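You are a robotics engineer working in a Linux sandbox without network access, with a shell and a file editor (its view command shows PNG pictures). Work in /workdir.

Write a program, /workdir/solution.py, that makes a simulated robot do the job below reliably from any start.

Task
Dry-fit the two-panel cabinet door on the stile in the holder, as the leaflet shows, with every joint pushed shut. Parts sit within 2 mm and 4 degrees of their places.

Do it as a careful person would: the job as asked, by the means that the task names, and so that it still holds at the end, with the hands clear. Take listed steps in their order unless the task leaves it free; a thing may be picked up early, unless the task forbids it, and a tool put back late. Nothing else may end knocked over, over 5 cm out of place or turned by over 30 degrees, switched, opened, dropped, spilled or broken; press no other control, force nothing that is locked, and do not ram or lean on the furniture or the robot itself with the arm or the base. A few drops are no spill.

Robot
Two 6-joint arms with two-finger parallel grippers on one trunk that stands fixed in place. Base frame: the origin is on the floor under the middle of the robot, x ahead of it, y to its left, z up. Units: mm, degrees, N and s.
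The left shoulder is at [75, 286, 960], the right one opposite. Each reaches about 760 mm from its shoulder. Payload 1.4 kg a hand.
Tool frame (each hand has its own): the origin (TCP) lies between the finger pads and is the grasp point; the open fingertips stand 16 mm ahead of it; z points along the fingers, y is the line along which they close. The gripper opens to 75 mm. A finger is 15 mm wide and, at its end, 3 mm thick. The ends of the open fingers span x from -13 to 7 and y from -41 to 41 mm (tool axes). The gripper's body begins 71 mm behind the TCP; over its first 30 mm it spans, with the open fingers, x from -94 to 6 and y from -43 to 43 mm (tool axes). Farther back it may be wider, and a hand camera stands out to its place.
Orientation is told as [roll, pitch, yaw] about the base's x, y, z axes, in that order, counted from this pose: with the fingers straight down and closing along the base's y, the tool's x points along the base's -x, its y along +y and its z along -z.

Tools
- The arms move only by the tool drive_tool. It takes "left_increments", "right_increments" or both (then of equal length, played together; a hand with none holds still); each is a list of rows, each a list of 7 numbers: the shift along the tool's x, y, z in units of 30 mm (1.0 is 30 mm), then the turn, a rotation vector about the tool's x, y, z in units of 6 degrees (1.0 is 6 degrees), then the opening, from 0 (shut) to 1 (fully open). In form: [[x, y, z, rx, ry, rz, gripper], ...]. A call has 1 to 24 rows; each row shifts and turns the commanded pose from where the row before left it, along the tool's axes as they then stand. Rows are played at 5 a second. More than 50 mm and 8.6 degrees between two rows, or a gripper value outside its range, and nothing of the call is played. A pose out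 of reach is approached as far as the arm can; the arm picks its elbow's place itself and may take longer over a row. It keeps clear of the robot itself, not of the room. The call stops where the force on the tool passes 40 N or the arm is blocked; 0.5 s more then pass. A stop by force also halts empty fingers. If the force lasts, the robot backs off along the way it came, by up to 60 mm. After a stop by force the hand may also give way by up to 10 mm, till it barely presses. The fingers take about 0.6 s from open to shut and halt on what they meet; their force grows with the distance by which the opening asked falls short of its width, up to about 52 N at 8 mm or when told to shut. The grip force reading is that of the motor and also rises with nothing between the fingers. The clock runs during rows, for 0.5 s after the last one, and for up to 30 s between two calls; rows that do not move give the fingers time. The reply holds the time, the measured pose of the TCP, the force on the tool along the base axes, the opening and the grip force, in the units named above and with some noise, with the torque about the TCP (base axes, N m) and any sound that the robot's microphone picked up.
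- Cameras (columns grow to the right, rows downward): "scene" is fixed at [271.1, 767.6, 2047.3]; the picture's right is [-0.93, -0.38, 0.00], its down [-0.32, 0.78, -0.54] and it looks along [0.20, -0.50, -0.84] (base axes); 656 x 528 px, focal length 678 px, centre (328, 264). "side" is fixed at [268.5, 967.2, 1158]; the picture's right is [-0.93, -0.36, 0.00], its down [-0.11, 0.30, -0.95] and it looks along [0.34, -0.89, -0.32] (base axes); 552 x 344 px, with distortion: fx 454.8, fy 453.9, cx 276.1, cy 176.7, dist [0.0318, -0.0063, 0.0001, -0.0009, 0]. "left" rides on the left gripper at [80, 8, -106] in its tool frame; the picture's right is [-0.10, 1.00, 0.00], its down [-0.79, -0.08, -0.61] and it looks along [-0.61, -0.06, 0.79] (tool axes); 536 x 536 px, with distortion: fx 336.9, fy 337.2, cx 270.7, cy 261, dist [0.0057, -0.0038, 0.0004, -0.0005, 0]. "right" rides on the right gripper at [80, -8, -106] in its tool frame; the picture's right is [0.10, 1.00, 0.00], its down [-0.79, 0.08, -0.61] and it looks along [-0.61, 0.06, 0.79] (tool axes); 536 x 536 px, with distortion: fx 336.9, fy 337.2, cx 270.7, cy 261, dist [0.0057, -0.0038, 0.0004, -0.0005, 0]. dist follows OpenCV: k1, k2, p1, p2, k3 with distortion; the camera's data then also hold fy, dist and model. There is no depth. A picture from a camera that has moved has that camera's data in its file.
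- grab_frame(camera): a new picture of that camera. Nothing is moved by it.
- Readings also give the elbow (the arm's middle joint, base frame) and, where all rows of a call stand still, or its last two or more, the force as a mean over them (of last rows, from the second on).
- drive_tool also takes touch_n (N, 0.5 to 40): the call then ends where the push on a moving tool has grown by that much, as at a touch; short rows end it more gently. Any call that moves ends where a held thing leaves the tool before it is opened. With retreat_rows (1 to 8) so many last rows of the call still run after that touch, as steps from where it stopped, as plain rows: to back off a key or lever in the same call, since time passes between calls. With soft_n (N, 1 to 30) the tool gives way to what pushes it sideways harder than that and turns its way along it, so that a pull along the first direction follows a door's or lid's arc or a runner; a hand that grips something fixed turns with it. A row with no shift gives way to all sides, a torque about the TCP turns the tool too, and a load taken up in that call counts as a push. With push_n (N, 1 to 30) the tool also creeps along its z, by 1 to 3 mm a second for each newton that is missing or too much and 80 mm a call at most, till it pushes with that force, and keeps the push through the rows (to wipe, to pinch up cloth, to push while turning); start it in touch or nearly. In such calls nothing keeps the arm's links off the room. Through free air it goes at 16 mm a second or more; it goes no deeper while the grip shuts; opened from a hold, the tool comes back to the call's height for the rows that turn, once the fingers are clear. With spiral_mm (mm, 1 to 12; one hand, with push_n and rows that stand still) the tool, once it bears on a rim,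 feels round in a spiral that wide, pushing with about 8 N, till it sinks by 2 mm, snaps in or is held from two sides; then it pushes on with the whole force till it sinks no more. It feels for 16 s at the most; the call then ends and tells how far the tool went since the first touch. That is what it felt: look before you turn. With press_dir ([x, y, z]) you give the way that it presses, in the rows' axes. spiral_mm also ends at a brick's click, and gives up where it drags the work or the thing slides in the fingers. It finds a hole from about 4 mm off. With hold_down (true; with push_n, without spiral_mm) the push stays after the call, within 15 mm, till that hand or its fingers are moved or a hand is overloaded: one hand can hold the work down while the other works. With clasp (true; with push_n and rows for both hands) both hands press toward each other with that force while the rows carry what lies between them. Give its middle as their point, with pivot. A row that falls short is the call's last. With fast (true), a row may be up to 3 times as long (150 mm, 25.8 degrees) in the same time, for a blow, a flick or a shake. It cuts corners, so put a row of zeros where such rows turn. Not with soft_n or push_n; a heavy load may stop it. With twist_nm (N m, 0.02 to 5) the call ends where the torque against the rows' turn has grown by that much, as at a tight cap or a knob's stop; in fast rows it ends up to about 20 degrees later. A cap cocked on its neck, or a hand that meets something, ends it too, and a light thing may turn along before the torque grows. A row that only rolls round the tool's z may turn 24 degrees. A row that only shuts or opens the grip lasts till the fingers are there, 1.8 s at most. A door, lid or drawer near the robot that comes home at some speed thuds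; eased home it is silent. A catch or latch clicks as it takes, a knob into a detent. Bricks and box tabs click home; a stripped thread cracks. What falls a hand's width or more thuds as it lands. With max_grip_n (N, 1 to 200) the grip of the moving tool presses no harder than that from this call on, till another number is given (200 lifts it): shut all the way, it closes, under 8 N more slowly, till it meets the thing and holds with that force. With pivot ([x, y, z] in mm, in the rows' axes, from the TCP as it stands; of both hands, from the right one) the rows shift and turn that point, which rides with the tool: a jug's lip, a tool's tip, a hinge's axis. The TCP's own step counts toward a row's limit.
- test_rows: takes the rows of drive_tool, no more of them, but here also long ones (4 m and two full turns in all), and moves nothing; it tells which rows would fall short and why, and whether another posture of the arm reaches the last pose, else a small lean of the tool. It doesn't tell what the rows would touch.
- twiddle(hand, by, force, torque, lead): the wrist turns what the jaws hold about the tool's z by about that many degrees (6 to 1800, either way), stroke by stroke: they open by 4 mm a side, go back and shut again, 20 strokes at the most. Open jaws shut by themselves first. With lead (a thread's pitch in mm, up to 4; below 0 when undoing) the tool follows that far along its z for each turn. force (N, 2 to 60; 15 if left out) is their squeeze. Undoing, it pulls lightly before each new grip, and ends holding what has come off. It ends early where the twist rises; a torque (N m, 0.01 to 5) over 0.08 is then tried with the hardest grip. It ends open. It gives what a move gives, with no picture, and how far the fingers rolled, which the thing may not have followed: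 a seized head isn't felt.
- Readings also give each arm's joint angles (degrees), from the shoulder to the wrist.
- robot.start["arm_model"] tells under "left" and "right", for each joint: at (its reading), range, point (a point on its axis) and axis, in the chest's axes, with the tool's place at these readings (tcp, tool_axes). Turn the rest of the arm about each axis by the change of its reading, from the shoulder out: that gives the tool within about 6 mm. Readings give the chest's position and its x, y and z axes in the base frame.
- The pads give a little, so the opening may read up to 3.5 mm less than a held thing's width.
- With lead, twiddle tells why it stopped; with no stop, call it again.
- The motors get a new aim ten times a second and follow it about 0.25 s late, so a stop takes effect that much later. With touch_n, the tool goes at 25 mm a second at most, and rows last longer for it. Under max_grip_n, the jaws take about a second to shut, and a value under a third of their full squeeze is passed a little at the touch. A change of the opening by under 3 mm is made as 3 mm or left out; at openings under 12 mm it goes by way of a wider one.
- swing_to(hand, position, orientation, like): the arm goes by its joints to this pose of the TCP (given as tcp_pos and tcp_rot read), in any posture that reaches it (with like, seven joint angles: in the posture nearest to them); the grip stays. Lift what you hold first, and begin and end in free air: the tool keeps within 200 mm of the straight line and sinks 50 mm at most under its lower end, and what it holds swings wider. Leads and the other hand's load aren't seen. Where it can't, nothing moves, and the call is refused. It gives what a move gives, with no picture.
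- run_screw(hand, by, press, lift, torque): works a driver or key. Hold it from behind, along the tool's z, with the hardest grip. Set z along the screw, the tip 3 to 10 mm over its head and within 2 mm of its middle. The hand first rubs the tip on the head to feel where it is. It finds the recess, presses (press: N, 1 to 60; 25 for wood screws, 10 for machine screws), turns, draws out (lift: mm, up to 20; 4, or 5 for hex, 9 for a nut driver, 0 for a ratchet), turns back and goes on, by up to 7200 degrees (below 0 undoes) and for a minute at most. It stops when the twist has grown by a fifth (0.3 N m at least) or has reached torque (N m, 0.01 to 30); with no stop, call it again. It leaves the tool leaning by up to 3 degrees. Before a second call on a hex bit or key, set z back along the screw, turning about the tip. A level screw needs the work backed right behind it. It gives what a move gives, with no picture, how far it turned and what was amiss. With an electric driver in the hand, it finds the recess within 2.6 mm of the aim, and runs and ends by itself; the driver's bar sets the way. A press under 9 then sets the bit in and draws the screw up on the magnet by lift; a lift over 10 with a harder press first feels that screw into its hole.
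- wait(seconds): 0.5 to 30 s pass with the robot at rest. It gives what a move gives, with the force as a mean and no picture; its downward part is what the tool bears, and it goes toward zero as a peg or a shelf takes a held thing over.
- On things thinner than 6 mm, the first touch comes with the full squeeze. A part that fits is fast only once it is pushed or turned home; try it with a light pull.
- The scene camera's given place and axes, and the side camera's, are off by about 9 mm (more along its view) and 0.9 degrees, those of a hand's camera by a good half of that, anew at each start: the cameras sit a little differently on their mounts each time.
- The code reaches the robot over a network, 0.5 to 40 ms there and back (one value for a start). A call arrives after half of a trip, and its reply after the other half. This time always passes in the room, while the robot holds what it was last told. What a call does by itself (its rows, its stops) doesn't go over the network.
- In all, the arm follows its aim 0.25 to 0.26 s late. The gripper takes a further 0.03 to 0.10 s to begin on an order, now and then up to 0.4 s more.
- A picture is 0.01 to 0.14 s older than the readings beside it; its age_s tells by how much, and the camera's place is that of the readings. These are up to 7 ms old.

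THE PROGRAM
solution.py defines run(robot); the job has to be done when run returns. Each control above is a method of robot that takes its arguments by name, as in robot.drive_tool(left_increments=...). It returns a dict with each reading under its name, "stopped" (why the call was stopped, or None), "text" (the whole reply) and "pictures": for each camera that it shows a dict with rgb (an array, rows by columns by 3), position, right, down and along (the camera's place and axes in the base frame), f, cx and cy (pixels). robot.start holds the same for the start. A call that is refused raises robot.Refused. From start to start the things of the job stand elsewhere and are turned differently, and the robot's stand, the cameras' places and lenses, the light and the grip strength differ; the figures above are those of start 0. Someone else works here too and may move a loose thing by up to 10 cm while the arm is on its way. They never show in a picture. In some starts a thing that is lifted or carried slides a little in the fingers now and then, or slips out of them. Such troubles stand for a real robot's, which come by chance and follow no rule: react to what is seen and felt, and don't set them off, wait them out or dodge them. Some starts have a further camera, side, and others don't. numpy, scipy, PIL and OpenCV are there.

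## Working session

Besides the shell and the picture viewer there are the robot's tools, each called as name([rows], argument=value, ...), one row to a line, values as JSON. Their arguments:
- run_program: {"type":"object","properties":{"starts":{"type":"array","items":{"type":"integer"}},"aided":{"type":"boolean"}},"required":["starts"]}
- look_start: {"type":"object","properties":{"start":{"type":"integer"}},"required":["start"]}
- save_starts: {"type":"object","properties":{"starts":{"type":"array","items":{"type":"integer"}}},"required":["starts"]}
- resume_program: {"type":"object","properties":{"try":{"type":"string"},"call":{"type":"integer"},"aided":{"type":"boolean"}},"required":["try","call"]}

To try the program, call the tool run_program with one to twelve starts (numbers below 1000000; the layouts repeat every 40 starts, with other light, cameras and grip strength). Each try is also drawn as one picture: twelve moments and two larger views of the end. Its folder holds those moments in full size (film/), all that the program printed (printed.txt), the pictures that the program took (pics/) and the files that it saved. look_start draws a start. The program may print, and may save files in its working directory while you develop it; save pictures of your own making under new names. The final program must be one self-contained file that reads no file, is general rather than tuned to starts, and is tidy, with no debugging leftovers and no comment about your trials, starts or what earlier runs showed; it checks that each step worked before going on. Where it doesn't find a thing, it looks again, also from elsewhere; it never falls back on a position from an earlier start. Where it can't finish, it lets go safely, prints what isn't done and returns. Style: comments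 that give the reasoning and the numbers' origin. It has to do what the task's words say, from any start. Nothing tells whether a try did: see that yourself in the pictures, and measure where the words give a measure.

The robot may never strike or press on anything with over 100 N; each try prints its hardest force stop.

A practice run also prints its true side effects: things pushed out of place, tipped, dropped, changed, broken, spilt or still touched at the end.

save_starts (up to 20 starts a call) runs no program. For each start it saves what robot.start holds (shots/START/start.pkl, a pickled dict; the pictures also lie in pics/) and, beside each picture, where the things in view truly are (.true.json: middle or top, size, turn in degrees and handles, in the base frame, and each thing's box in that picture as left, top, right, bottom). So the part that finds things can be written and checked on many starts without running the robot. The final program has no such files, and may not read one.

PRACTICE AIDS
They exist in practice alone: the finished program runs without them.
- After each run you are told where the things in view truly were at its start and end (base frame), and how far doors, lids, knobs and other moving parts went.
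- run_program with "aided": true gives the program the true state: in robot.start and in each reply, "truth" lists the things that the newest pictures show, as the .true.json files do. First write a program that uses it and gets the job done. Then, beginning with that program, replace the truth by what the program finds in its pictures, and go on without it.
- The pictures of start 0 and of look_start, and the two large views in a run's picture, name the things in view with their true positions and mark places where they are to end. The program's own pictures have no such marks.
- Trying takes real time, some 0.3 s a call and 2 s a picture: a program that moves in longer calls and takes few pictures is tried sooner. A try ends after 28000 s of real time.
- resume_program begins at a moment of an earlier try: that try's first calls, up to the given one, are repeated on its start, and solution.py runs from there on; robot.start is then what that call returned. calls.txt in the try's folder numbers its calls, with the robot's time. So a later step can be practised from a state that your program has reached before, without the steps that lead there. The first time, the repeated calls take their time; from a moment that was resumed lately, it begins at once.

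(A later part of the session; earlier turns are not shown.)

View /workdir/dev/m2.png

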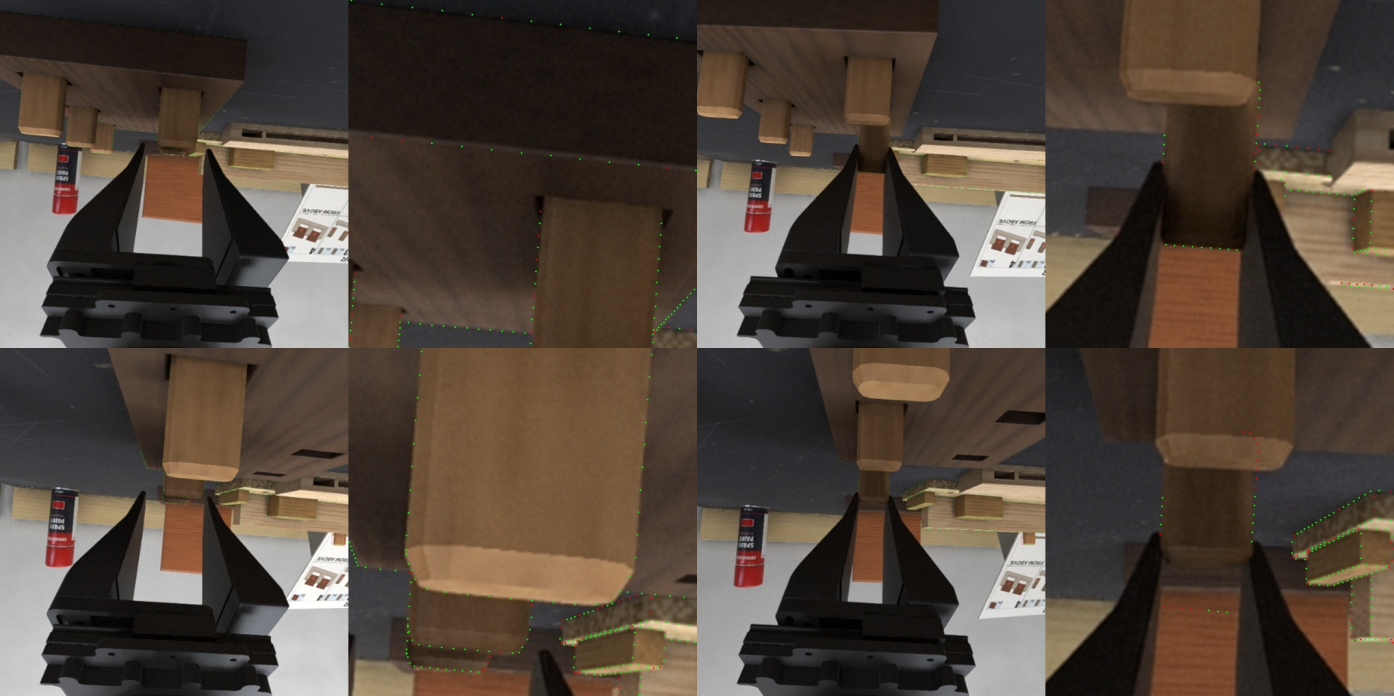

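View /workdir/dev/m.png

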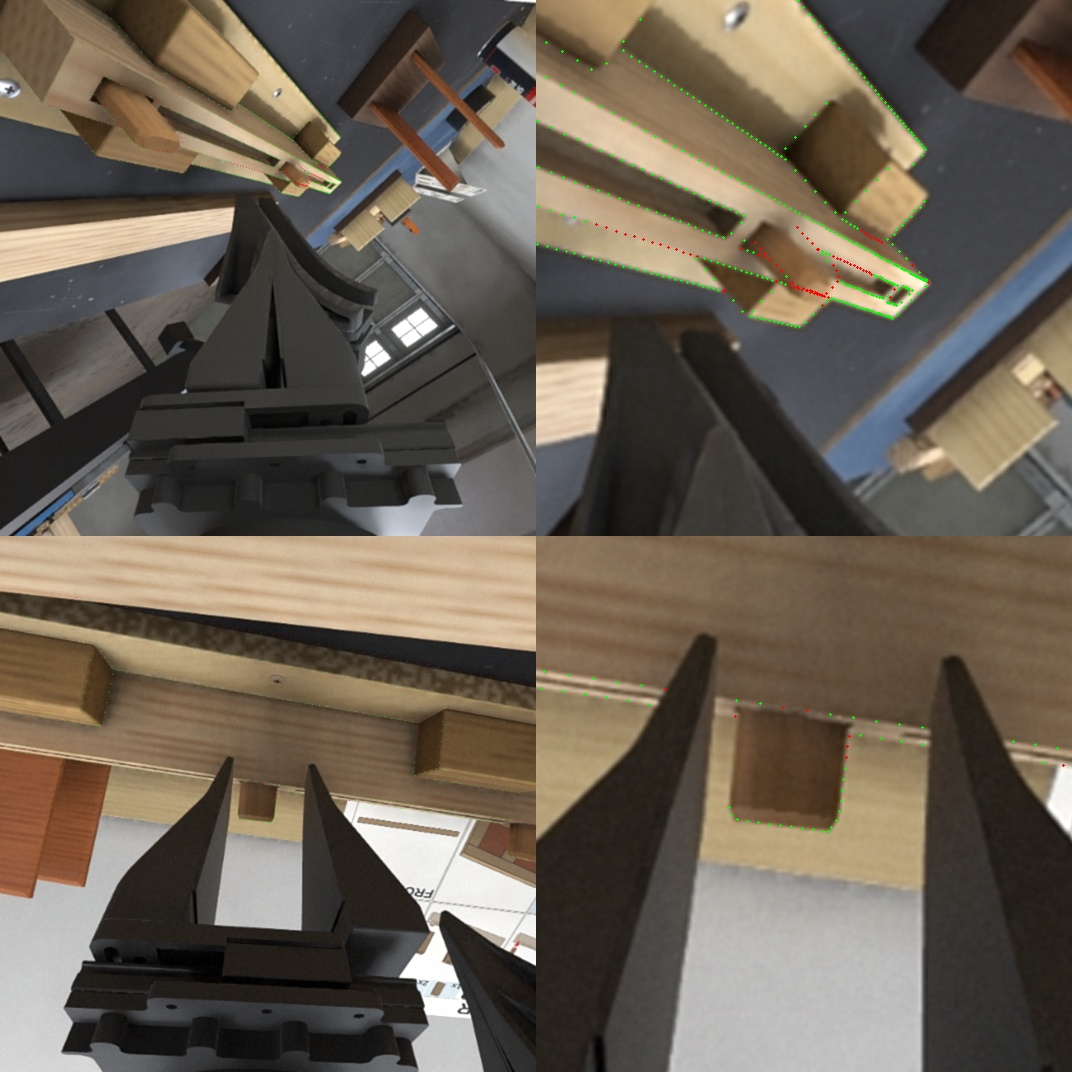

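```bash
cd /workdir; W=150 ./ev 12 | grep -v "sup 0.00/0\|still leaf" | head -75
```

```text
[5] ===== lower stile
[59] look L025 ['left'] False sup 0.13/25 cam 0.0/0.0 0.0s
[59] plan 0.8 left [-69.9 0. 17.9 0. 135. -0.] 0.0 (0, 0)
[71] plan 0.0 left [-71.2 -0. 17.8 -0.1 131. 0.1] 0.0 (0, 0)
[82] wedge (4, 8, -2) [1.3 0.2 28.6 1.3 0.6 28.8] [1.4 0.5 -1.3] 19.5
[83] wedge (5, np.float64(0.0), -2) [-0.9 0.6 24.7 -0.9 0.4 22.3] [-2.2 -0.4 -2.1] 19.5
[84] wedge (22, 0, 0) [-0.4 0.8 7.4 -0.4 0.5 5.2] [1.8 0.2 -0.4] 19.5
[86] wedged [-0.4 0.6 7.3 -0.5 -0.1 0.3]
[87] wedge (np.float64(31.0), 0, 0) [0.4 0.4 6.6 0.4 -0.6 1.] [-0.3 0.9 2.3] 19.5
[92] seated lower stile [-0.1 0.4 0.2 -0.1 -0. -0.1]
[92] true [([547.0, -10.0, 774.0], 90.0, 0)]
[92] ===== lower left tenon
[97] plan 1.7 right [-4.9 0. 20.9 175.7 -0. 39.] 0.0 None
[108] plan 1.5 right [-3. 0.1 19.2 176.1 0. 37.2] 0.0 None
[121] plan 0.4 left [-0. -7.4 -15.5 -46.7 -46.7 -80.9] 0.0 (0, 0)
[129] down [0.2 -0. 15.5 0.2 -0. 15.5] [-0.5 0.3 0.9]
[131] plug [0.2 -0. 15.5 0.2 -0. 15.5] [-0.5 0.3 0.9]
[133] push 18 [1.3 -1.1 2.8 1.3 -1. 2.9] [-0.8 1.1 0.5]
[135] seen [-0.2 -0.3 3.4 -0.2 -0.2 3.5]
[137] push 26 [-0.5 -0.2 -0. -0.5 0.1 0.1] [-2.1 0.9 1.7]
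[139] seen [-0.3 0.4 0.1 -0.3 0.7 0.2]
[144] seated lower left tenon [-0.5 1. -0.1 -0.5 1.3 -0.]
[144] true [([547.0, 148.0, 797.0], 90.0, 179)]
[144] ===== lower middle tenon
[149] plan 0.4 right [0. -7.5 16.3 -96.2 96.2 46.9] 0.0 (0, 0)
[160] plan 0.5 right [0.1 -7.5 15.4 -97.6 97.5 45.4] 0.0 (0, 0)
[171] down [-0.2 0.1 18.7 -0.2 -0. 18.8] [-0.7 -1.1 2.5]
[175] plug [0.9 0.1 13.6 0.9 -0. 13.6] [0.1 -0.3 0.2]
[177] push 18 [0.4 -0.1 0.5 0.4 -0.5 0.4] [2.4 1.5 -2.1]
[179] look L055 ['right', 'left'] False sup 0.72/524 | tenon 0.48/8 [0. 0. 0. 0. 0. 0.] | stile 0.75/267 [0. 0. 0. 0. 0. 0.] cam 0.0/0.0 1.1s
[181] seen [0.8 3.4 -0.1 0.8 3. -0.2]
[186] look L057 ['left', 'right'] False sup 0.78/699 | tenon 0.48/42 [0. 0. 0. 0. 0. 0.] | stile 0.82/432 [0. 0. 0. 0. 0. 0.] cam 0.0/0.0 1.1s
[188] look L058 ['left', 'right'] False sup 0.77/698 | tenon 0.45/42 [0. 0. 0. 0. 0. 0.] | stile 0.81/431 [0. 0. 0. 0. 0. 0.] cam 0.0/0.0 1.1s
[190] seated lower middle tenon [1.4 2.8 -0.5 1.4 2. 0.]
[190] true [([547.0, -11.0, 797.0], -90.0, 1)]
[190] ===== lower right tenon
[195] plan 0.4 right [0. -3.2 19.4 -116.4 116.4 20.5] 0.0 (0, 0)
[206] plan 0.4 right [0.1 -4.1 19.9 -117.6 117.7 18.5] 0.0 (0, 0)
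[215] down [-0.6 0.3 16.5 -0.6 0.3 16.5] [-2.4 -0.6 0.1]
[219] plug [-0.5 0.2 12.5 -0.5 0.3 12.4] [-1.4 -0.4 1.5]
[221] push 18 [-2.1 -0.5 -0.1 -2.1 -0.4 -0.2] [-0.6 -0.2 0.4]
[223] seen [-0.7 -0. -0.1 -0.7 0.1 -0.2]
[228] seated lower right tenon [-0.8 0. -0.2 -0.8 0.2 -0.3]
[228] true [([547.0, -168.0, 797.0], -90.0, 1)]
[228] ===== left rail
[233] plan 0.5 left [0. 11. -44. 69.3 -69.3 69.3] 0.0 (0, 0)
[243] plan 0.1 left [0.1 8.6 -43.6 69.2 -70. 69.3] 0.0 (0, 0)
[254] down [-0.6 1.2 15.8 -0.6 1.2 15.8] [-0.3 -0.3 1.1]
[256] plug [-1.1 0.6 16.4 -1.1 0.6 16.4] [-0.3 -0.3 1.1]
[258] push 18 [-1.3 -3. -0.4 -1.3 -3. -0.6] [-1.4 0.6 0.3]
[260] seen [-2.2 -0.1 0. -2.2 0.1 -0.5]
[265] seated left rail [-2.7 -0.1 -0.3 -2.7 -0.2 -0.3]
[265] true [([547.0, 148.0, 862.0], -90.0, 180)]
[265] ===== middle rail
[270] plan 0.3 left [0. 11. -22. 69.3 -69.3 69.3] 0.0 (0, 0)
[279] plan 0.0 left [0.1 10.9 -21.5 69.5 -69.9 69.1] 0.0 (0, 0)
[298] down [-0.9 -0.9 15.7 -0.9 -0.8 15.5] [-1.5 1.6 1.]
[300] plug [-1.2 0.1 15.5 -1.2 -0.2 15.3] [-1.5 1.6 1.]
[302] push 18 [-3.1 -1.8 -0.8 -3.1 -2.2 -0.7] [-0.2 -0.3 0.9]
[304] seen [-3.1 -0.3 0.2 -3.1 -0.9 0.4]
[309] seated middle rail [-2.1 -0.3 -0.3 -2.1 -0.8 -0.3]
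[309] true [([546.0, -10.0, 862.0], -91.0, 180)]
[309] ===== right rail
[314] plan 1.4 left [0. 11. 44. 69.3 -69.3 69.3] 0.0 None
[324] plan 1.1 left [0.1 11.2 44.8 69. -69.5 69.7] 0.0 None
[343] plan 0.0 right [-0. -5.8 -30.7 -23.4 -23.1 -87.6] 0.0 (0, 0)
[343] SETBACK the left arm finds no place to look from
[345] ===== right rail
[345] plan 0.0 right [-0. -5.8 -30.7 -23.4 -23.1 -87.6] 0.0 (0, 0)
[345] SETBACK the left arm finds no place to look from
[347] ===== right rail
[347] plan 0.0 right [-0. -5.8 -30.7 -23.4 -23.1 -87.6] 0.0 (0, 0)
[347] SETBACK the left arm finds no place to look from
[349] ===== right rail
[349] plan 0.0 right [-0. -5.8 -30.7 -23.4 -23.1 -87.6] 0.0 (0, 0)
```

```bash
cd /workdir; W=150 ./ev 5 | grep -v "sup 0.00/0\|still leaf" | head -40
```

```text
[6] ===== lower stile
[59] plan 1.4 right [-3.6 0. 21.5 178.5 -0. 23.5] 20.0 (8, 0)
[74] plan 0.7 right [-2.9 0.3 20.2 178.2 -0.4 24.] 0.0 (8, 0)
[108] wedge (4, 8, -2) [-0.4 0.5 30. -0.4 -0.4 28.5] [16.5 3.3 -2.4] 19.7
[109] wedge (5, np.float64(8.0), -2) [-0.2 -0.4 29.2 -0.2 0.1 27.7] [6. 1.2 -1.4] 19.7
[111] wedge (6, np.float64(0.0), -1) [0. 4. 29.2 0. 3.9 27.7] [-2. -1.1 -0.6] 20.0
[112] wedge (22, 0, 0) [-2.8 0.9 30.4 -2.9 2.4 24.6] [-3.1 -1.7 3.8] 20.0
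[114] wedged [-1.1 5.7 29.2 -1.1 4.6 29.3]
[133] wedge (4, 8, -2) [-0.4 -0.9 29.2 -0.4 -0.5 29.5] [1.4 0.3 -2.5] 19.7
[134] wedge (5, np.float64(8.0), -2) [0.2 0.1 28.5 0.2 -0.1 28.1] [2.6 0.5 -0.9] 19.7
[136] wedge (6, np.float64(0.0), -1) [-0.3 5.6 29.1 -0.3 5. 28.7] [-3.1 -1. -0.6] 20.0
[137] wedge (22, 0, 0) [-2.1 1.6 30.5 -2.1 1.8 25.2] [-2.1 -0.5 2.9] 20.0
[139] wedged [-1.9 5.5 29.4 -1.9 5.3 29.3]
[148] wedge (4, 8, -2) [0.4 -0.3 31.2 0.4 0.8 30.4] [3.9 -0.1 -1.5] 19.7
[149] wedge (5, np.float64(8.0), -2) [0.9 -1. 28.8 0.9 -0. 28.] [3.6 1.1 -2.] 19.7
[151] wedge (6, np.float64(0.0), -1) [0.6 4.9 28.8 0.6 5.4 28.] [-2.8 0.1 -0.2] 20.0
[152] wedge (22, 0, 0) [-2.2 1.8 31.1 -2.3 3.7 24.1] [1.2 -0.1 2.6] 20.0
[154] wedged [-1. 6.4 29.5 -1. 7. 29.8]
[172] wedge (4, 8, -2) [-1.6 -1.4 29.2 -1.6 -0.6 28.8] [2.2 0.2 -1.3] 19.7
[173] wedge (5, np.float64(8.0), -2) [-1.4 -1.1 29.4 -1.4 -0.3 28.3] [3.2 0. 0.2] 19.7
[175] wedge (6, np.float64(0.0), -1) [-0.7 -1.1 24.9 -0.7 -0.4 25.6] [-3.1 -1.3 0.1] 20.0
[176] wedge (22, 0, 0) [-2.1 -6.3 25.5 -2.1 -5. 22.5] [-0.4 -1.5 4.] 20.0
[178] wedged [0.4 -1. 24.7 0.4 -0.9 24.9]
[203] wedge (4, 8, -2) [-0.8 1.5 29.3 -0.8 1. 28.5] [3.4 -0.4 -0.8] 19.7
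[204] wedge (5, np.float64(8.0), -2) [0.1 0.9 29. 0.1 0.5 28.2] [-7.9 -2.5 0.2] 19.7
[206] wedge (6, np.float64(0.0), -1) [-0.6 4.1 29.1 -0.6 5.3 28.9] [-4.5 0. 1.1] 20.0
[207] wedge (22, 0, 0) [-4.5 1.9 32.3 -4.6 4.5 23.4] [-3.4 -1.2 3.5] 20.0
[209] wedged [-3.5 6. 29.5 -3.5 7.8 29.7]
[226] wedge (4, 8, -2) [-0.5 -1.6 29.4 -0.8 -1. 28.5] [4.4 1.1 -1.5] 19.7
[227] wedge (5, np.float64(8.0), -2) [0. -1.1 27.2 -0.2 -0.8 25.7] [4.8 1.7 -2.] 19.7
[229] wedge (6, np.float64(0.0), -1) [0.5 -1.1 24.3 0.3 -0.5 25.8] [-16.5 -3.7 0.6] 20.0
[230] wedge (22, 0, 0) [-1.1 -6.5 28. -1.5 -4.5 18.9] [-2.1 -2.2 3.5] 20.0
[232] wedged [1.8 -1.4 24. 1.3 -1.5 25.5]
[234] SETBACK the stile does not go in
[238] ===== lower stile
[238] plan 0.5 right [-3.3 0.2 19. 176.2 0.3 32.8] 0.0 (8, 0)
[259] wedge (4, 8, -2) [-0.2 -0.3 29.2 -0.4 -1.1 27.8] [-0.7 -0.6 -2.2] 19.7
[260] wedge (5, np.float64(8.0), -2) [-0.4 -0.7 26.4 -0.6 -0.6 25.1] [-13.3 -2.2 -0.6] 19.7
[262] wedge (6, np.float64(0.0), -1) [0.8 0.1 25.2 0.6 0.3 25.7] [-0.5 -0.3 -0.5] 20.0
[263] wedge (22, 0, 0) [-1.4 -5.6 26.9 -1.6 -4.3 20.5] [-0.2 -1. 4.7] 20.0
```

```bash
cd /workdir; W=200 ./trc 36 | sed -n '/^\[332/,/^\[344\] push/p' | grep look; grep -h clamped runs/022*/trace.txt | cut -c1-90 | head -8; ./mo 36 85 87 -s 0.62
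```

```text
[334] look L085 ['right', 'left'] True sup 0.80/330 | tenon 0.79/55 [-0.1 0. 0.2 -0.2 -1. 0.2] | stile 0.86/151 [-0.1 -0. 0. 0.3 -0. -0.] cam 0.9/0.1 1.0s
[338] look L086 ['right', 'left'] True sup 0.78/324 | tenon 0.81/51 [-0.6 -0.1 0.7 0. -2.7 -0.3] | stile 0.84/132 [0.1 -0. -0.2 0.3 0. -0.] cam 0.9/0.2 2.6s
[342] look L087 ['right', 'left'] True sup 0.80/318 | tenon 0.84/53 [0.4 0.1 4.2 -0. -1.4 -0.] | stile 0.85/127 [-0. 0. -0. 0.1 -0. -0.] cam 1.3/0.2 1.1s
[69] clamped 19.8 [ 0.7 -0.   0.2  0.   0.3  0. ]
[106] clamped 7.0 [ 0.2  0.   1.6 -0.   0.1 -0. ]
[158] clamped 18.5 [ 0.6  0.   1.3 -0.  -0.1  0. ]
[204] clamped 18.5 [ 0.8  0.  -0.6  0.  -0.   0. ]
[241] clamped 44.5 [ 0.2  0.   2.4  0.   0.1 -0. ]
[277] clamped 55.5 [-0.1  0.   0.4 -0.   0.1 -0. ]
[322] clamped 44.5 [ 0.7  0.  -0.5  0.   0.   0. ]
[75] clamped 18.3 [-0.6  0.   1.4  0.  -0.   0. ]
```

View /workdir/dev/m.png

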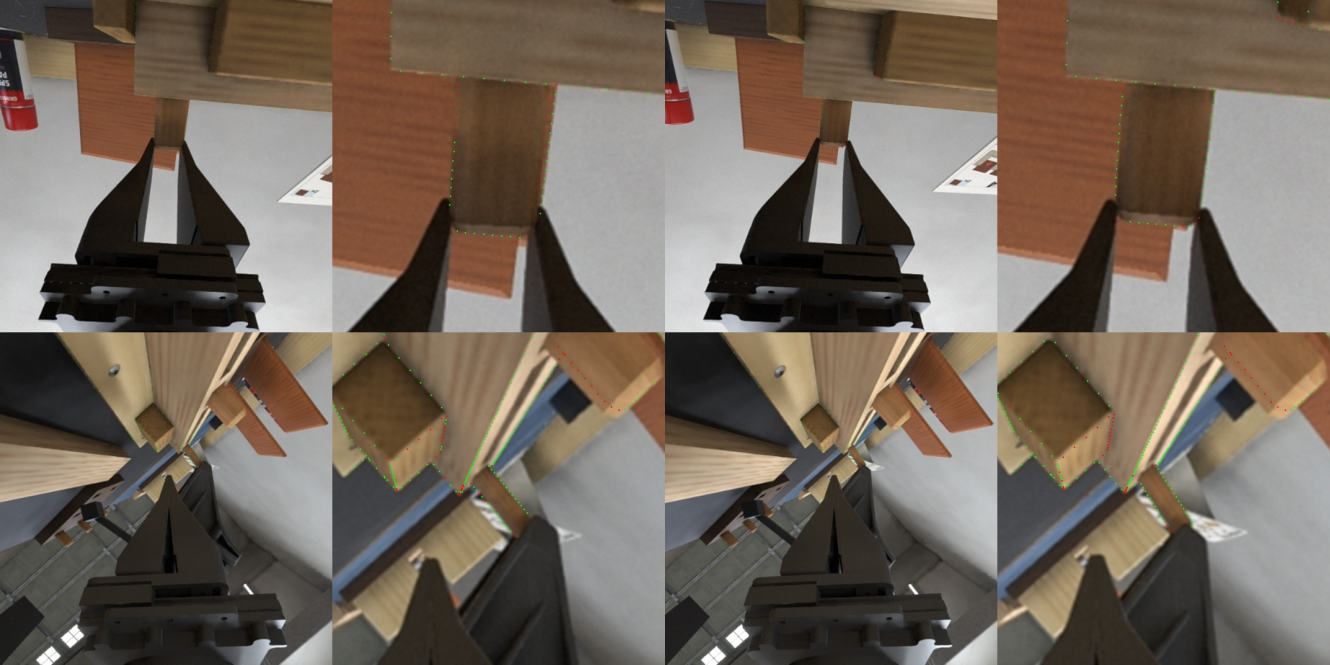

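```bash
cd /workdir; wc -l src/*.py dev/hook.py; cat src/a_geometry.py src/b_shapes.py
```

```text
   103 src/a_geometry.py
   168 src/b_shapes.py
   247 src/c_vision.py
   143 src/d_hand.py
   221 src/e_arm.py
   143 src/f_parts.py
   277 src/g_cell.py
   195 src/h_plan.py
    99 src/i_skills.py
   203 src/j_fitting.py
   345 src/k_finding.py
   116 src/l_job.py
    64 dev/hook.py
  2324 total
import contextlib
import copy
import functools
import itertools
import warnings

import cv2
import numpy as np
from scipy.optimize import least_squares
from scipy.sparse.csgraph import dijkstra
from scipy.spatial import ConvexHull
from scipy.spatial.transform import Rotation

# ---------------------------------------------------------------------------
# Poses: 4 x 4 matrices, millimetres and degrees
# ---------------------------------------------------------------------------

DEG = np.pi / 180
EYE = np.eye(3)
X, Y, Z = EYE
DOWN = np.diag([-1.0, 1.0, -1.0])       # the tool's axes at roll = pitch = yaw = 0


def turn(axis, angle):
    """Rotation by an angle, or by an array of angles, about base axis 0, 1 or 2."""
    angle = np.asarray(angle, float) * DEG
    i, j = (axis + 1) % 3, (axis + 2) % 3
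    R = np.zeros(angle.shape + (3, 3))
    R[..., axis, axis] = 1
    R[..., i, i] = R[..., j, j] = np.cos(angle)
    R[..., j, i] = np.sin(angle)
    R[..., i, j] = -np.sin(angle)
    return R


def rx(angle):
    return turn(0, angle)


def ry(angle):
    return turn(1, angle)


def rz(angle):
    return turn(2, angle)


def pose(R=EYE, p=(0, 0, 0)):
    R, p = np.asarray(R, float), np.asarray(p, float)
    T = np.zeros(np.broadcast_shapes(R.shape[:-2], p.shape[:-1]) + (4, 4))
    T[..., :3, :3], T[..., :3, 3], T[..., 3, 3] = R, p, 1
    return T


def shift(x=0.0, y=0.0, z=0.0):
    return pose(EYE, np.stack(np.broadcast_arrays(x, y, z), -1))


def inv(T):
    Rt = np.swapaxes(T[..., :3, :3], -1, -2)
    return pose(Rt, -(Rt @ T[..., :3, 3:])[..., 0])


def apply(T, points):
    """Points (n x 3, or a single one) carried by a pose or by a stack of poses."""
    points = np.asarray(points, float)
    if points.ndim == 1:
        return T[..., :3, :3] @ points + T[..., :3, 3]
    return points @ np.swapaxes(T[..., :3, :3], -1, -2) + T[..., None, :3, 3]


def exp6(v):
    """The pose for a shift v[:3] and a rotation vector v[3:]."""
    v = np.asarray(v, float)
    R = Rotation.from_rotvec(v[..., 3:].reshape(-1, 3), degrees=True).as_matrix()
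    return pose(R.reshape(v.shape[:-1] + (3, 3)), v[..., :3])


def log6(T):
    turned = Rotation.from_matrix(T[..., :3, :3].reshape(-1, 3, 3)).as_rotvec(degrees=True)
    return np.concatenate([T[..., :3, 3], turned.reshape(T.shape[:-2] + (3,))], -1)


def about(point, R):
    """The motion that turns the room by R about a point."""
    return pose(R, point - R @ point)


def norm(v):
    return np.linalg.norm(v, axis=-1)


def unit(v):
    return v / np.maximum(norm(v), 1e-9)[..., None]


def angle_between(a, b):
    return np.arccos(np.clip((unit(a) * unit(b)).sum(-1), -1, 1)) / DEG


def grid(*axes):
    """Every combination of the given values, one array for each axis."""
    return [a.ravel().astype(float) for a in np.meshgrid(*axes, indexing="ij")]


# ---------------------------------------------------------------------------
# Shapes: convex pieces (what hides and what collides) and edges (what is seen)
# ---------------------------------------------------------------------------

TABLE = 740.0                           # height of the bench top
PLATE = 12.0                            # thickness of the holder's plate
MORTISES = (-157.5, 0.0, 157.5)         # along a stile, from its middle
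BAYS = (-81.5, 81.5)                    # middles of the two panels along a stile


def corners(lo, hi):
    return np.array(list(itertools.product(*zip(lo, hi))), float)


def bounds(points):
    lo, hi = points.min(0), points.max(0)
    return (hi + lo) / 2, (hi - lo) / 2


class Shape:
    """Edges are kept as sample points, each with its tangent and the normals of its two faces."""

    def __init__(self, spacing=4.0, colour="wood"):
        self.spacing, self.colour = spacing, colour
        self.hulls, self.planes, self.rows = [], [], []

    def solid(self, points):
        hull = ConvexHull(points)
        self.hulls.append(np.asarray(points, float)[hull.vertices])
        self.planes.append(np.unique(hull.equations.round(4), axis=0))
        return self

    def edge(self, a, b, n1, n2, into=(0, 0, 0)):
        """`into` points from the rim of a mortise or groove into that darker hollow."""
        a, b = np.array(a, float), np.array(b, float)
        count = max(round(norm(b - a) / self.spacing), 1)
        for t in (np.arange(count) + 0.5) / count:
            self.rows.append([a + t * (b - a), (b - a) / count, n1, n2, into])

    def box(self, lo, hi):
        ends = np.array([lo, hi], float)
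        for k, u, v in itertools.product(range(3), (0, 1), (0, 1)):
            i, j = (k + 1) % 3, (k + 2) % 3
            a = ends[0].copy()
            a[i], a[j] = ends[u, i], ends[v, j]
            b = a.copy()
            b[k] = ends[1, k]
            self.edge(a, b, EYE[i] * (2 * u - 1), EYE[j] * (2 * v - 1))
        return self.solid(corners(lo, hi))

    def hollow(self, x0, x1, half_width, z):
        """The rim of a mortise or groove in the face at height z."""
        normal = Z * np.sign(z)
        for side in (-1, 1):
            y = side * half_width
            self.edge((x0, y, z), (x1, y, z), normal, normal, -side * Y)
        for x, into in ((x0, X), (x1, -X)):
            self.edge((x, -half_width, z), (x, half_width, z), normal, normal, into)

    def done(self):
        rows = np.array(self.rows, float).reshape(-1, 5, 3)
        self.point, self.step, self.n1, self.n2, self.into = np.swapaxes(rows, 0, 1)
        self.vertices = np.vstack(self.hulls)
        self.middle, self.half = bounds(self.vertices)
        self.boxes = [bounds(hull) for hull in self.hulls]
        return self


def stile_shape():
    """x along the stile, y through its thickness, the mortises in the +z face."""
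    shape = Shape().box((-180, -10, -22.5), (180, 10, 22.5))
    for x in MORTISES:
        shape.hollow(x - 10.4, x + 10.4, 4.25, 22.5)
    for x in BAYS:
        shape.hollow(x - 61.5, x + 61.5, 3.45, 22.5)
    return shape.done()


def rail_shape(width, grooves):
    """x across the rail, y through its thickness, z along it; a single groove is on +x."""
    shape, half = Shape(3.0), width / 2
    shape.solid(corners((-half, -10, -65), (half, 10, 65)))
    for sx, sy in itertools.product((-1, 1), (-1, 1)):
        shape.edge((sx * half, sy * 10, -65), (sx * half, sy * 10, 65), sx * X, sy * Y)
        lip, floor = (3.45 * sy, sx * (half - 8.6)) if sx in grooves else (0, None)
        if lip:
            shape.edge((sx * half, lip, -65), (sx * half, lip, 65), sx * X, sx * X, -sy * Y)
        for sz in (-1, 1):
            z, end = 65 * sz, sz * Z
            shape.edge((0, sy * 10, z), (sx * half, sy * 10, z), sy * Y, end)
            shape.edge((sx * half, lip, z), (sx * half, sy * 10, z), sx * X, end)
            if lip:
                shape.edge((floor, lip, z), (sx * half, lip, z), end, end)
                shape.edge((floor, 0, z), (floor, lip, z), end, end)
    for z in (-65, 65):
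        shape.hollow(-10.4, 10.4, 4.25, z)
    return shape.done()


def holder_shape():
    """The origin is where the middle of the seated stile is; the plate's top is 22.5 below."""
    shape, floor = Shape(5.0), -22.5
    shape.box((-197.5, -45, floor - PLATE), (197.5, 45, floor))
    for s in (-1, 1):
        x0, x1 = sorted((80.4 * s, 140 * s))
        shape.box((x0, 10.4, floor), (x1, 33.7, floor + 30))
        shape.box((x0, -33.7, floor), (x1, -10.4, floor + 30))
        x0, x1 = sorted((181.2 * s, 195.4 * s))
        shape.box((x0, -30, floor), (x1, 30, floor + 15.8))
    return shape.done()


def tenon_shape():
    """20 x 8 x 39 mm, of eight-sided section, tapering by 1.3 mm toward both ends."""
    def ring(w, t, bevel, z):
        half = [(w, t - bevel), (w - bevel, t), (bevel - w, t), (-w, t - bevel)]
        return np.array([(s * x, s * y, z) for s in (1, -1) for x, y in half])

    rings = [ring(8.7, 2.8, 1.6, -19.5), ring(10, 4, 2.3, -16.8), ring(10, 4, 2.3, 16.8),
             ring(8.7, 2.8, 1.6, 19.5)]
    faces = [unit(np.cross(np.roll(a, -1, 0) - a, b - a)) for a, b in zip(rings, rings[1:])]
    faces = [np.tile(-Z, (8, 1)), *faces, np.tile(Z, (8, 1))]
    shape = Shape(2.0, "beech").solid(np.vstack(rings))
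    for k, i in itertools.product(range(4), range(8)):
        shape.edge(rings[k][i], rings[k][(i + 1) % 8], faces[k][i], faces[k + 1][i])
        if k < 3:
            shape.edge(rings[k][i], rings[k + 1][i], faces[k + 1][i - 1], faces[k + 1][i])
    return shape.done()


def leaflet_shape():
    """An A3 card that leans back by 30 degrees on a prop; the origin is on the bench."""
    shape = Shape(10.0, "white")
    rim = np.array([(-210, -96, 0), (210, -96, 0), (210, 52, 259), (-210, 52, 259)])
    face = unit(np.cross(rim[1] - rim[0], rim[2] - rim[1]))
    for a, b in zip(rim, np.roll(rim, -1, 0)):
        out = 0.01 * unit(np.cross(b - a, face))
        shape.edge(a, b, out + face, out - face)
    shape.solid(np.vstack([rim, rim - face])).done()
    shape.middle, shape.half = bounds(corners((-210, -96, 0), (210, 97, 265)))
    shape.boxes = [bounds(corners((-210, 0.57 * z - 96, 0), (210, 97 - z / 7, z + 22)))
                   for z in range(0, 250, 22)]
    return shape


def block_shape(size, colour=None):
    half = np.array(size) / 2
    return Shape(colour=colour).box(-half, half).done()


STILE = stile_shape()
NARROW_RAIL = rail_shape(45, (1,))
WIDE_RAIL = rail_shape(56, (-1, 1))
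HOLDER = holder_shape()
PANEL = block_shape((121, 6, 144), "orange")
BLOCK = block_shape((116, 140, 18), "brown")
STAND = block_shape((150, 100, 26), "brown")
LEAFLET = leaflet_shape()
TENON = tenon_shape()


class Body:
    def __init__(self, name, shape, T, carrier=None):
        self.name, self.shape, self.T = name, shape, T
        self.examined = False           # whether a hand's camera has seen it where it is now
        self.carrier = carrier          # the block or stand that it stands in
```

```bash
cd /workdir; cat src/c_vision.py
```

```text
# ---------------------------------------------------------------------------
# Vision: the edges of known shapes are laid onto the edges in the pictures
# ---------------------------------------------------------------------------

class View:
    """One picture, with the best present estimate T of its camera's pose."""

    def __init__(self, picture):
        self.rgb = picture["rgb"]
        self.f = np.array([picture["f"], picture.get("fy", picture["f"])])
        self.centre = np.array([picture["cx"], picture["cy"]]) - 0.5
        self.dist = np.array(picture.get("dist", np.zeros(5)), float)
        u, _, v = np.linalg.svd(np.array([picture[k] for k in ("right", "down", "along")]).T)
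        self.T = pose(u @ v, picture["position"])
        self.screens = []               # parts of the robot that may stand in the way
        # Brightness and two colour differences: shaded wood is no brighter than the bench,
        # but warmer.
        r, g, b = cv2.split(cv2.GaussianBlur(self.rgb.astype(np.float32), (0, 0), 0.7))
        self.channels = cv2.merge([(r + g + b) / 3, r - b, (r + b) / 2 - g])
        self.slopes = [cv2.Sobel(self.channels, -1, *d, scale=1 / 8) for d in ((1, 0), (0, 1))]
        # In the shade all contrasts shrink with the brightness.
        self.gain = 180 / (30 + np.minimum(cv2.blur(self.channels[..., 0], (7, 7)), 170))

    def project(self, points):
        Q = (points - self.T[:3, 3]) @ self.T[:3, :3]
        depth = np.maximum(Q[..., 2], 1.0)
        x, y = Q[..., 0] / depth, Q[..., 1] / depth
        r = np.minimum(x * x + y * y, 2)
        k1, k2, p1, p2, _ = self.dist
        k = 1 + k1 * r + k2 * r * r
        return np.stack([x * k + 2 * p1 * x * y + p2 * (r + 2 * x * x),
                         y * k + 2 * p2 * x * y + p1 * (r + 2 * y * y)], -1) * self.f + self.centre

    def shows(self, points, border=3):
        uv = self.project(points)
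        size = np.array(self.rgb.shape[1::-1])
        ahead = (points - self.T[:3, 3]) @ self.T[:3, 2] > 25
        return ahead & ((uv > border) & (uv < size - 1 - border)).all(-1)


def first_hit(eye, points, bodies, grow=-0.15):
    """Where each ray from the eye first meets a body; 1 is the place of the ray's point."""
    first = np.full(len(points), np.inf)
    for body in bodies:
        back = inv(body.T)
        origin = apply(back, eye)
        rays = apply(back, points) - origin
        for planes in body.shape.planes:
            height = planes[:, :3] @ origin + planes[:, 3] - grow
            rate = rays @ planes[:, :3].T
            t = -height / np.where(np.abs(rate) < 1e-9, 1e-9, rate)
            enter = np.where(rate <= -1e-9, t, -np.inf).max(1)
            leave = np.where(rate > -1e-9, t, np.inf).min(1)
            first = np.where((enter < leave) & (enter > 0), np.minimum(first, enter), first)
    return first


class Edges:
    """The edge samples of one body that one view should show."""

    def __init__(self, view, body, scene):
        self.view, self.body = view, body
        shape, T, eye = body.shape, body.T, view.T[:3, 3]
        sight = unit(apply(inv(T), eye) - shape.point)
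        facing1, facing2 = (sight * shape.n1).sum(1), (sight * shape.n2).sum(1)
        rim = shape.into.any(1)
        P = apply(T, shape.point)
        keep = (np.maximum(facing1, facing2) > np.where(rim, 0.2, 0.02)) & view.shows(P)
        # An edge within the outline goes if it is blunt, or if a face beside it is seen edge on.
        blunt = ((shape.n1 * shape.n2).sum(1) > 0.2) & (norm(shape.n1 - shape.n2) > 0.1)
        least = np.minimum(facing1, facing2)
        keep &= (least <= 0) | ((least > 0.04) & ~blunt)
        index = np.flatnonzero(keep)
        solids = scene if body in scene else scene + [body]
        index = index[(first_hit(eye, P[index], solids) > 1)
                      & (first_hit(eye, P[index], view.screens, 0.8) > 1)]
        self.P, R = P[index], T[:3, :3]
        self.uv = view.project(self.P)
        along = view.project(self.P + shape.step[index] @ R.T) - self.uv
        self.normal = unit(along[:, ::-1] * [1, -1])
        self.rate = np.stack([((view.project(self.P + 0.1 * e) - self.uv) * self.normal).sum(1) * 10
                              for e in EYE], 1)
        # The normal is made to point off the wood: out of the outline, or into a hollow.
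        outward = np.where(rim[index, None], shape.into[index], (shape.n1 + shape.n2)[index]) @ R.T
        flip = np.where((self.rate * outward).sum(1) < 0, -1, 1)[:, None]
        self.normal, self.rate = self.normal * flip, self.rate * flip
        self.outline = outline = least[index] <= 0
        beside = self.P + unit(self.rate) * (2.5 / np.maximum(norm(self.rate), 0.1))[:, None]
        to_bench = (TABLE - eye[2]) / np.minimum(beside[:, 2] - eye[2], -1e-6)
        on_bench = (to_bench < 4) & np.isinf(first_hit(eye, beside, solids))
        self.darker_outside = rim[index] | (outline & on_bench & (shape.colour != "brown"))
        self.weight = np.minimum(norm(along) / 4, 1) * np.where(rim[index] | outline, 1.0, 0.6)

    def profiles(self, offsets):
        """Edge strength across each sample at the given offsets in pixels, and the gain there."""
        if not len(self.P):
            return np.zeros((2, 0, len(offsets)))
        where = (self.uv[:, None] + offsets[:, None] * self.normal[:, None]).astype(np.float32)
        gx, gy = [cv2.remap(g, where, None, cv2.INTER_LINEAR) for g in self.view.slopes]
        nx, ny = self.normal.T.astype(np.float32)[:, :, None, None]
        across = gx * nx + gy * ny
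        strength = norm(across)
        wrong = norm(gy * nx - gx * ny) > 0.5 * strength
        wrong |= self.darker_outside[:, None] & (across[..., 0] + across[..., 1] > 0)
        faint = 1.8 if self.body.shape.colour == "brown" else 1       # dark wood on a dark bench
        return np.array([np.where(wrong, 0.1 * strength, strength),
                         faint * cv2.remap(self.view.gain, where, None, cv2.INTER_NEAREST)])


class Freedom:
    """Views and bodies that may be off together: by spread @ x in a frame, with x ~ N(0, 1)."""

    def __init__(self, members, frame, spread):
        spread = np.array(spread, float)
        self.members, self.frame = members, frame.copy()
        self.spread = np.diag(spread)[:, spread > 0] if spread.ndim == 1 else spread
        self.x = np.zeros(self.spread.shape[1])

    def motion(self):
        return self.frame @ exp6(self.spread @ self.x) @ inv(self.frame)

    def jacobian(self, edges):
        sign = (edges.body in self.members) - (edges.view in self.members)
        R, origin = self.frame[:3, :3], self.frame[:3, 3]
        turning = np.cross(edges.P - origin, edges.rate) * DEG
        return sign * np.hstack([edges.rate @ R, turning @ R]) @ self.spread


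def on_bench(body, mm, degrees):
    return Freedom([body], pose(EYE, body.T[:3, 3]), [mm, mm, 0, 0, 0, degrees])


def in_space(member, mm, degrees):
    return Freedom([member], member.T, [mm] * 3 + [degrees] * 3)


class Fit:
    """Moves the members of the freedoms to where the edges of `bodies` match the views best."""

    STEP = 0.5                          # pixels between two samples of a profile
    CLUSTER = 0.2                       # neighbouring samples err together, so each counts less

    def __init__(self, views, bodies, scene, freedoms, reach=12):
        self.views, self.bodies, self.scene, self.freedoms = views, bodies, scene, freedoms
        self.origin = {m: m.T for f in freedoms for m in f.members}
        self.x = np.zeros(sum(len(f.x) for f in freedoms))
        self.rng = np.random.default_rng(0)
        while reach > 5:
            self.improve(reach, starts=40)
            reach = reach / 2.5
        self.improve(4)
        self.improve(2.5)

    def place(self, x):
        self.x, at = x, 0
        for member, T in self.origin.items():
            member.T = T
        for freedom in self.freedoms:
            freedom.x = x[at:at + len(freedom.x)]
            at += len(freedom.x)
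            motion = freedom.motion()
            for member in freedom.members:
                member.T = motion @ member.T

    def improve(self, reach, starts=1):
        """One linearised round: find the peaks across all edges, then the x that meets most."""
        self.edges = [Edges(v, b, self.scene) for v in self.views for b in self.bodies]
        offsets = np.arange(-int(reach) - 1, int(reach) + 1.01, self.STEP)
        profile, gain = np.concatenate([e.profiles(offsets) for e in self.edges], 1)
        weight = np.concatenate([e.weight for e in self.edges])
        size = len(self.x)
        self.matched, self.information, self.score = np.zeros(len(weight)), np.eye(size), 0.0
        if not len(weight):
            return
        J = np.vstack([np.hstack([f.jacobian(e) for f in self.freedoms] + [e.P[:, :0]])
                       for e in self.edges])
        peak_at, peak_trust = self.nearest_peaks(profile, gain, offsets)
        rows = np.arange(len(weight))

        def lookup(dx):
            moved = dx @ J.T
            column = np.clip((moved - offsets[0]) / self.STEP + 0.5, 0, len(offsets) - 1).astype(int)
            return peak_at[rows, column] - moved, peak_trust[rows, column] * weight

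        def merit(dx, width):
            miss, trust = lookup(dx)
            prior = ((self.x + dx) ** 2).sum(1) / 2
            return (trust / (1 + (miss / width) ** 2)).sum(1) - prior / 0.6

        dx, widths = np.zeros((1, size)), (1.2, 0.8, 0.6, 0.5)
        if starts > 1 and size:
            # Starting guesses follow the prior, cut down to what the profiles can tell.
            spread = np.eye(size) + J.T @ (J * weight[:, None]) / weight.sum() * 12 / reach ** 2
            dx = self.rng.normal(size=(1200, size)) @ np.linalg.cholesky(np.linalg.inv(spread)).T
            dx[0] = 0
            rank = merit(dx, 1 + reach / 12)
            rank[0] = np.inf
            dx = dx[np.argsort(-rank)[:starts]]
            widths = np.geomspace(1 + reach / 8, 0.7, 7)
        for width in widths:
            miss, trust = lookup(dx)
            w = trust / (1 + (miss / (1.5 * width)) ** 2) ** 2 * self.CLUSTER / width ** 2
            H = np.swapaxes(J * w[:, :, None], 1, 2) @ J + np.eye(size)
            dx = dx + np.linalg.solve(H, ((w * miss) @ J - self.x - dx)[..., None])[..., 0]
        merits = merit(dx, 0.9)
        best = int(np.argmax(merits))
        miss, trust = lookup(dx[best:best + 1])
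        self.matched = (trust / (1 + (miss / 1.2) ** 4))[0]
        self.information, self.score = H[best], merits[best]
        self.place(self.x + dx[best])

    def nearest_peaks(self, profile, gain, offsets):
        """For each offset the most attractive peak near it, and how far to trust that peak."""
        left, mid, right = profile[:, :-2], profile[:, 1:-1], profile[:, 2:]
        height = np.where((mid >= left) & (mid > right) & (mid > 2), mid * gain[:, 1:-1], 0)
        place = offsets[1:-1] + self.STEP / 2 * (left - right) / np.minimum(left - 2 * mid + right,
                                                                            -1e-6)
        # Wood grain gives slopes of up to about 5 levels a pixel, true edges mostly over 12.
        trust = np.minimum(height / 12, 1) ** 1.5 * np.sqrt(
            height / np.maximum(cv2.dilate(height, np.ones((1, 13))), 1e-6))
        order = np.argsort(-height, axis=1)[:, :min(2 + len(offsets) // 10, 10)]
        place, trust = (np.take_along_axis(a, order, 1)[:, None] for a in (place, trust))
        pick = (trust / (1.5 + np.abs(place - offsets[:, None]))).argmax(2)
        return (np.take_along_axis(place[:, 0], pick, 1), np.take_along_axis(trust[:, 0], pick, 1))

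    def support(self, bodies=None, view=None):
        """The share of the expected edge length that was found, and that length in samples."""
        found = expected = at = 0
        for e in self.edges:
            if (bodies is None or e.body in bodies) and view in (None, e.view):
                found += self.matched[at:at + len(e.weight)].sum()
                expected += e.weight.sum()
            at += len(e.weight)
        return found / max(expected, 1e-6), expected

    def evidence(self, bodies):
        """Edge found less edge missed, for telling rival poses of the bodies apart."""
        share, length = self.support(bodies)
        return (share - 0.4) * length

    def covariance(self, freedom):
        """Of the freedom's shift and turn, in its own frame."""
        at = sum(len(f.x) for f in self.freedoms[:self.freedoms.index(freedom)])
        part = slice(at, at + len(freedom.x))
        return freedom.spread @ np.linalg.inv(self.information)[part, part] @ freedom.spread.T
```

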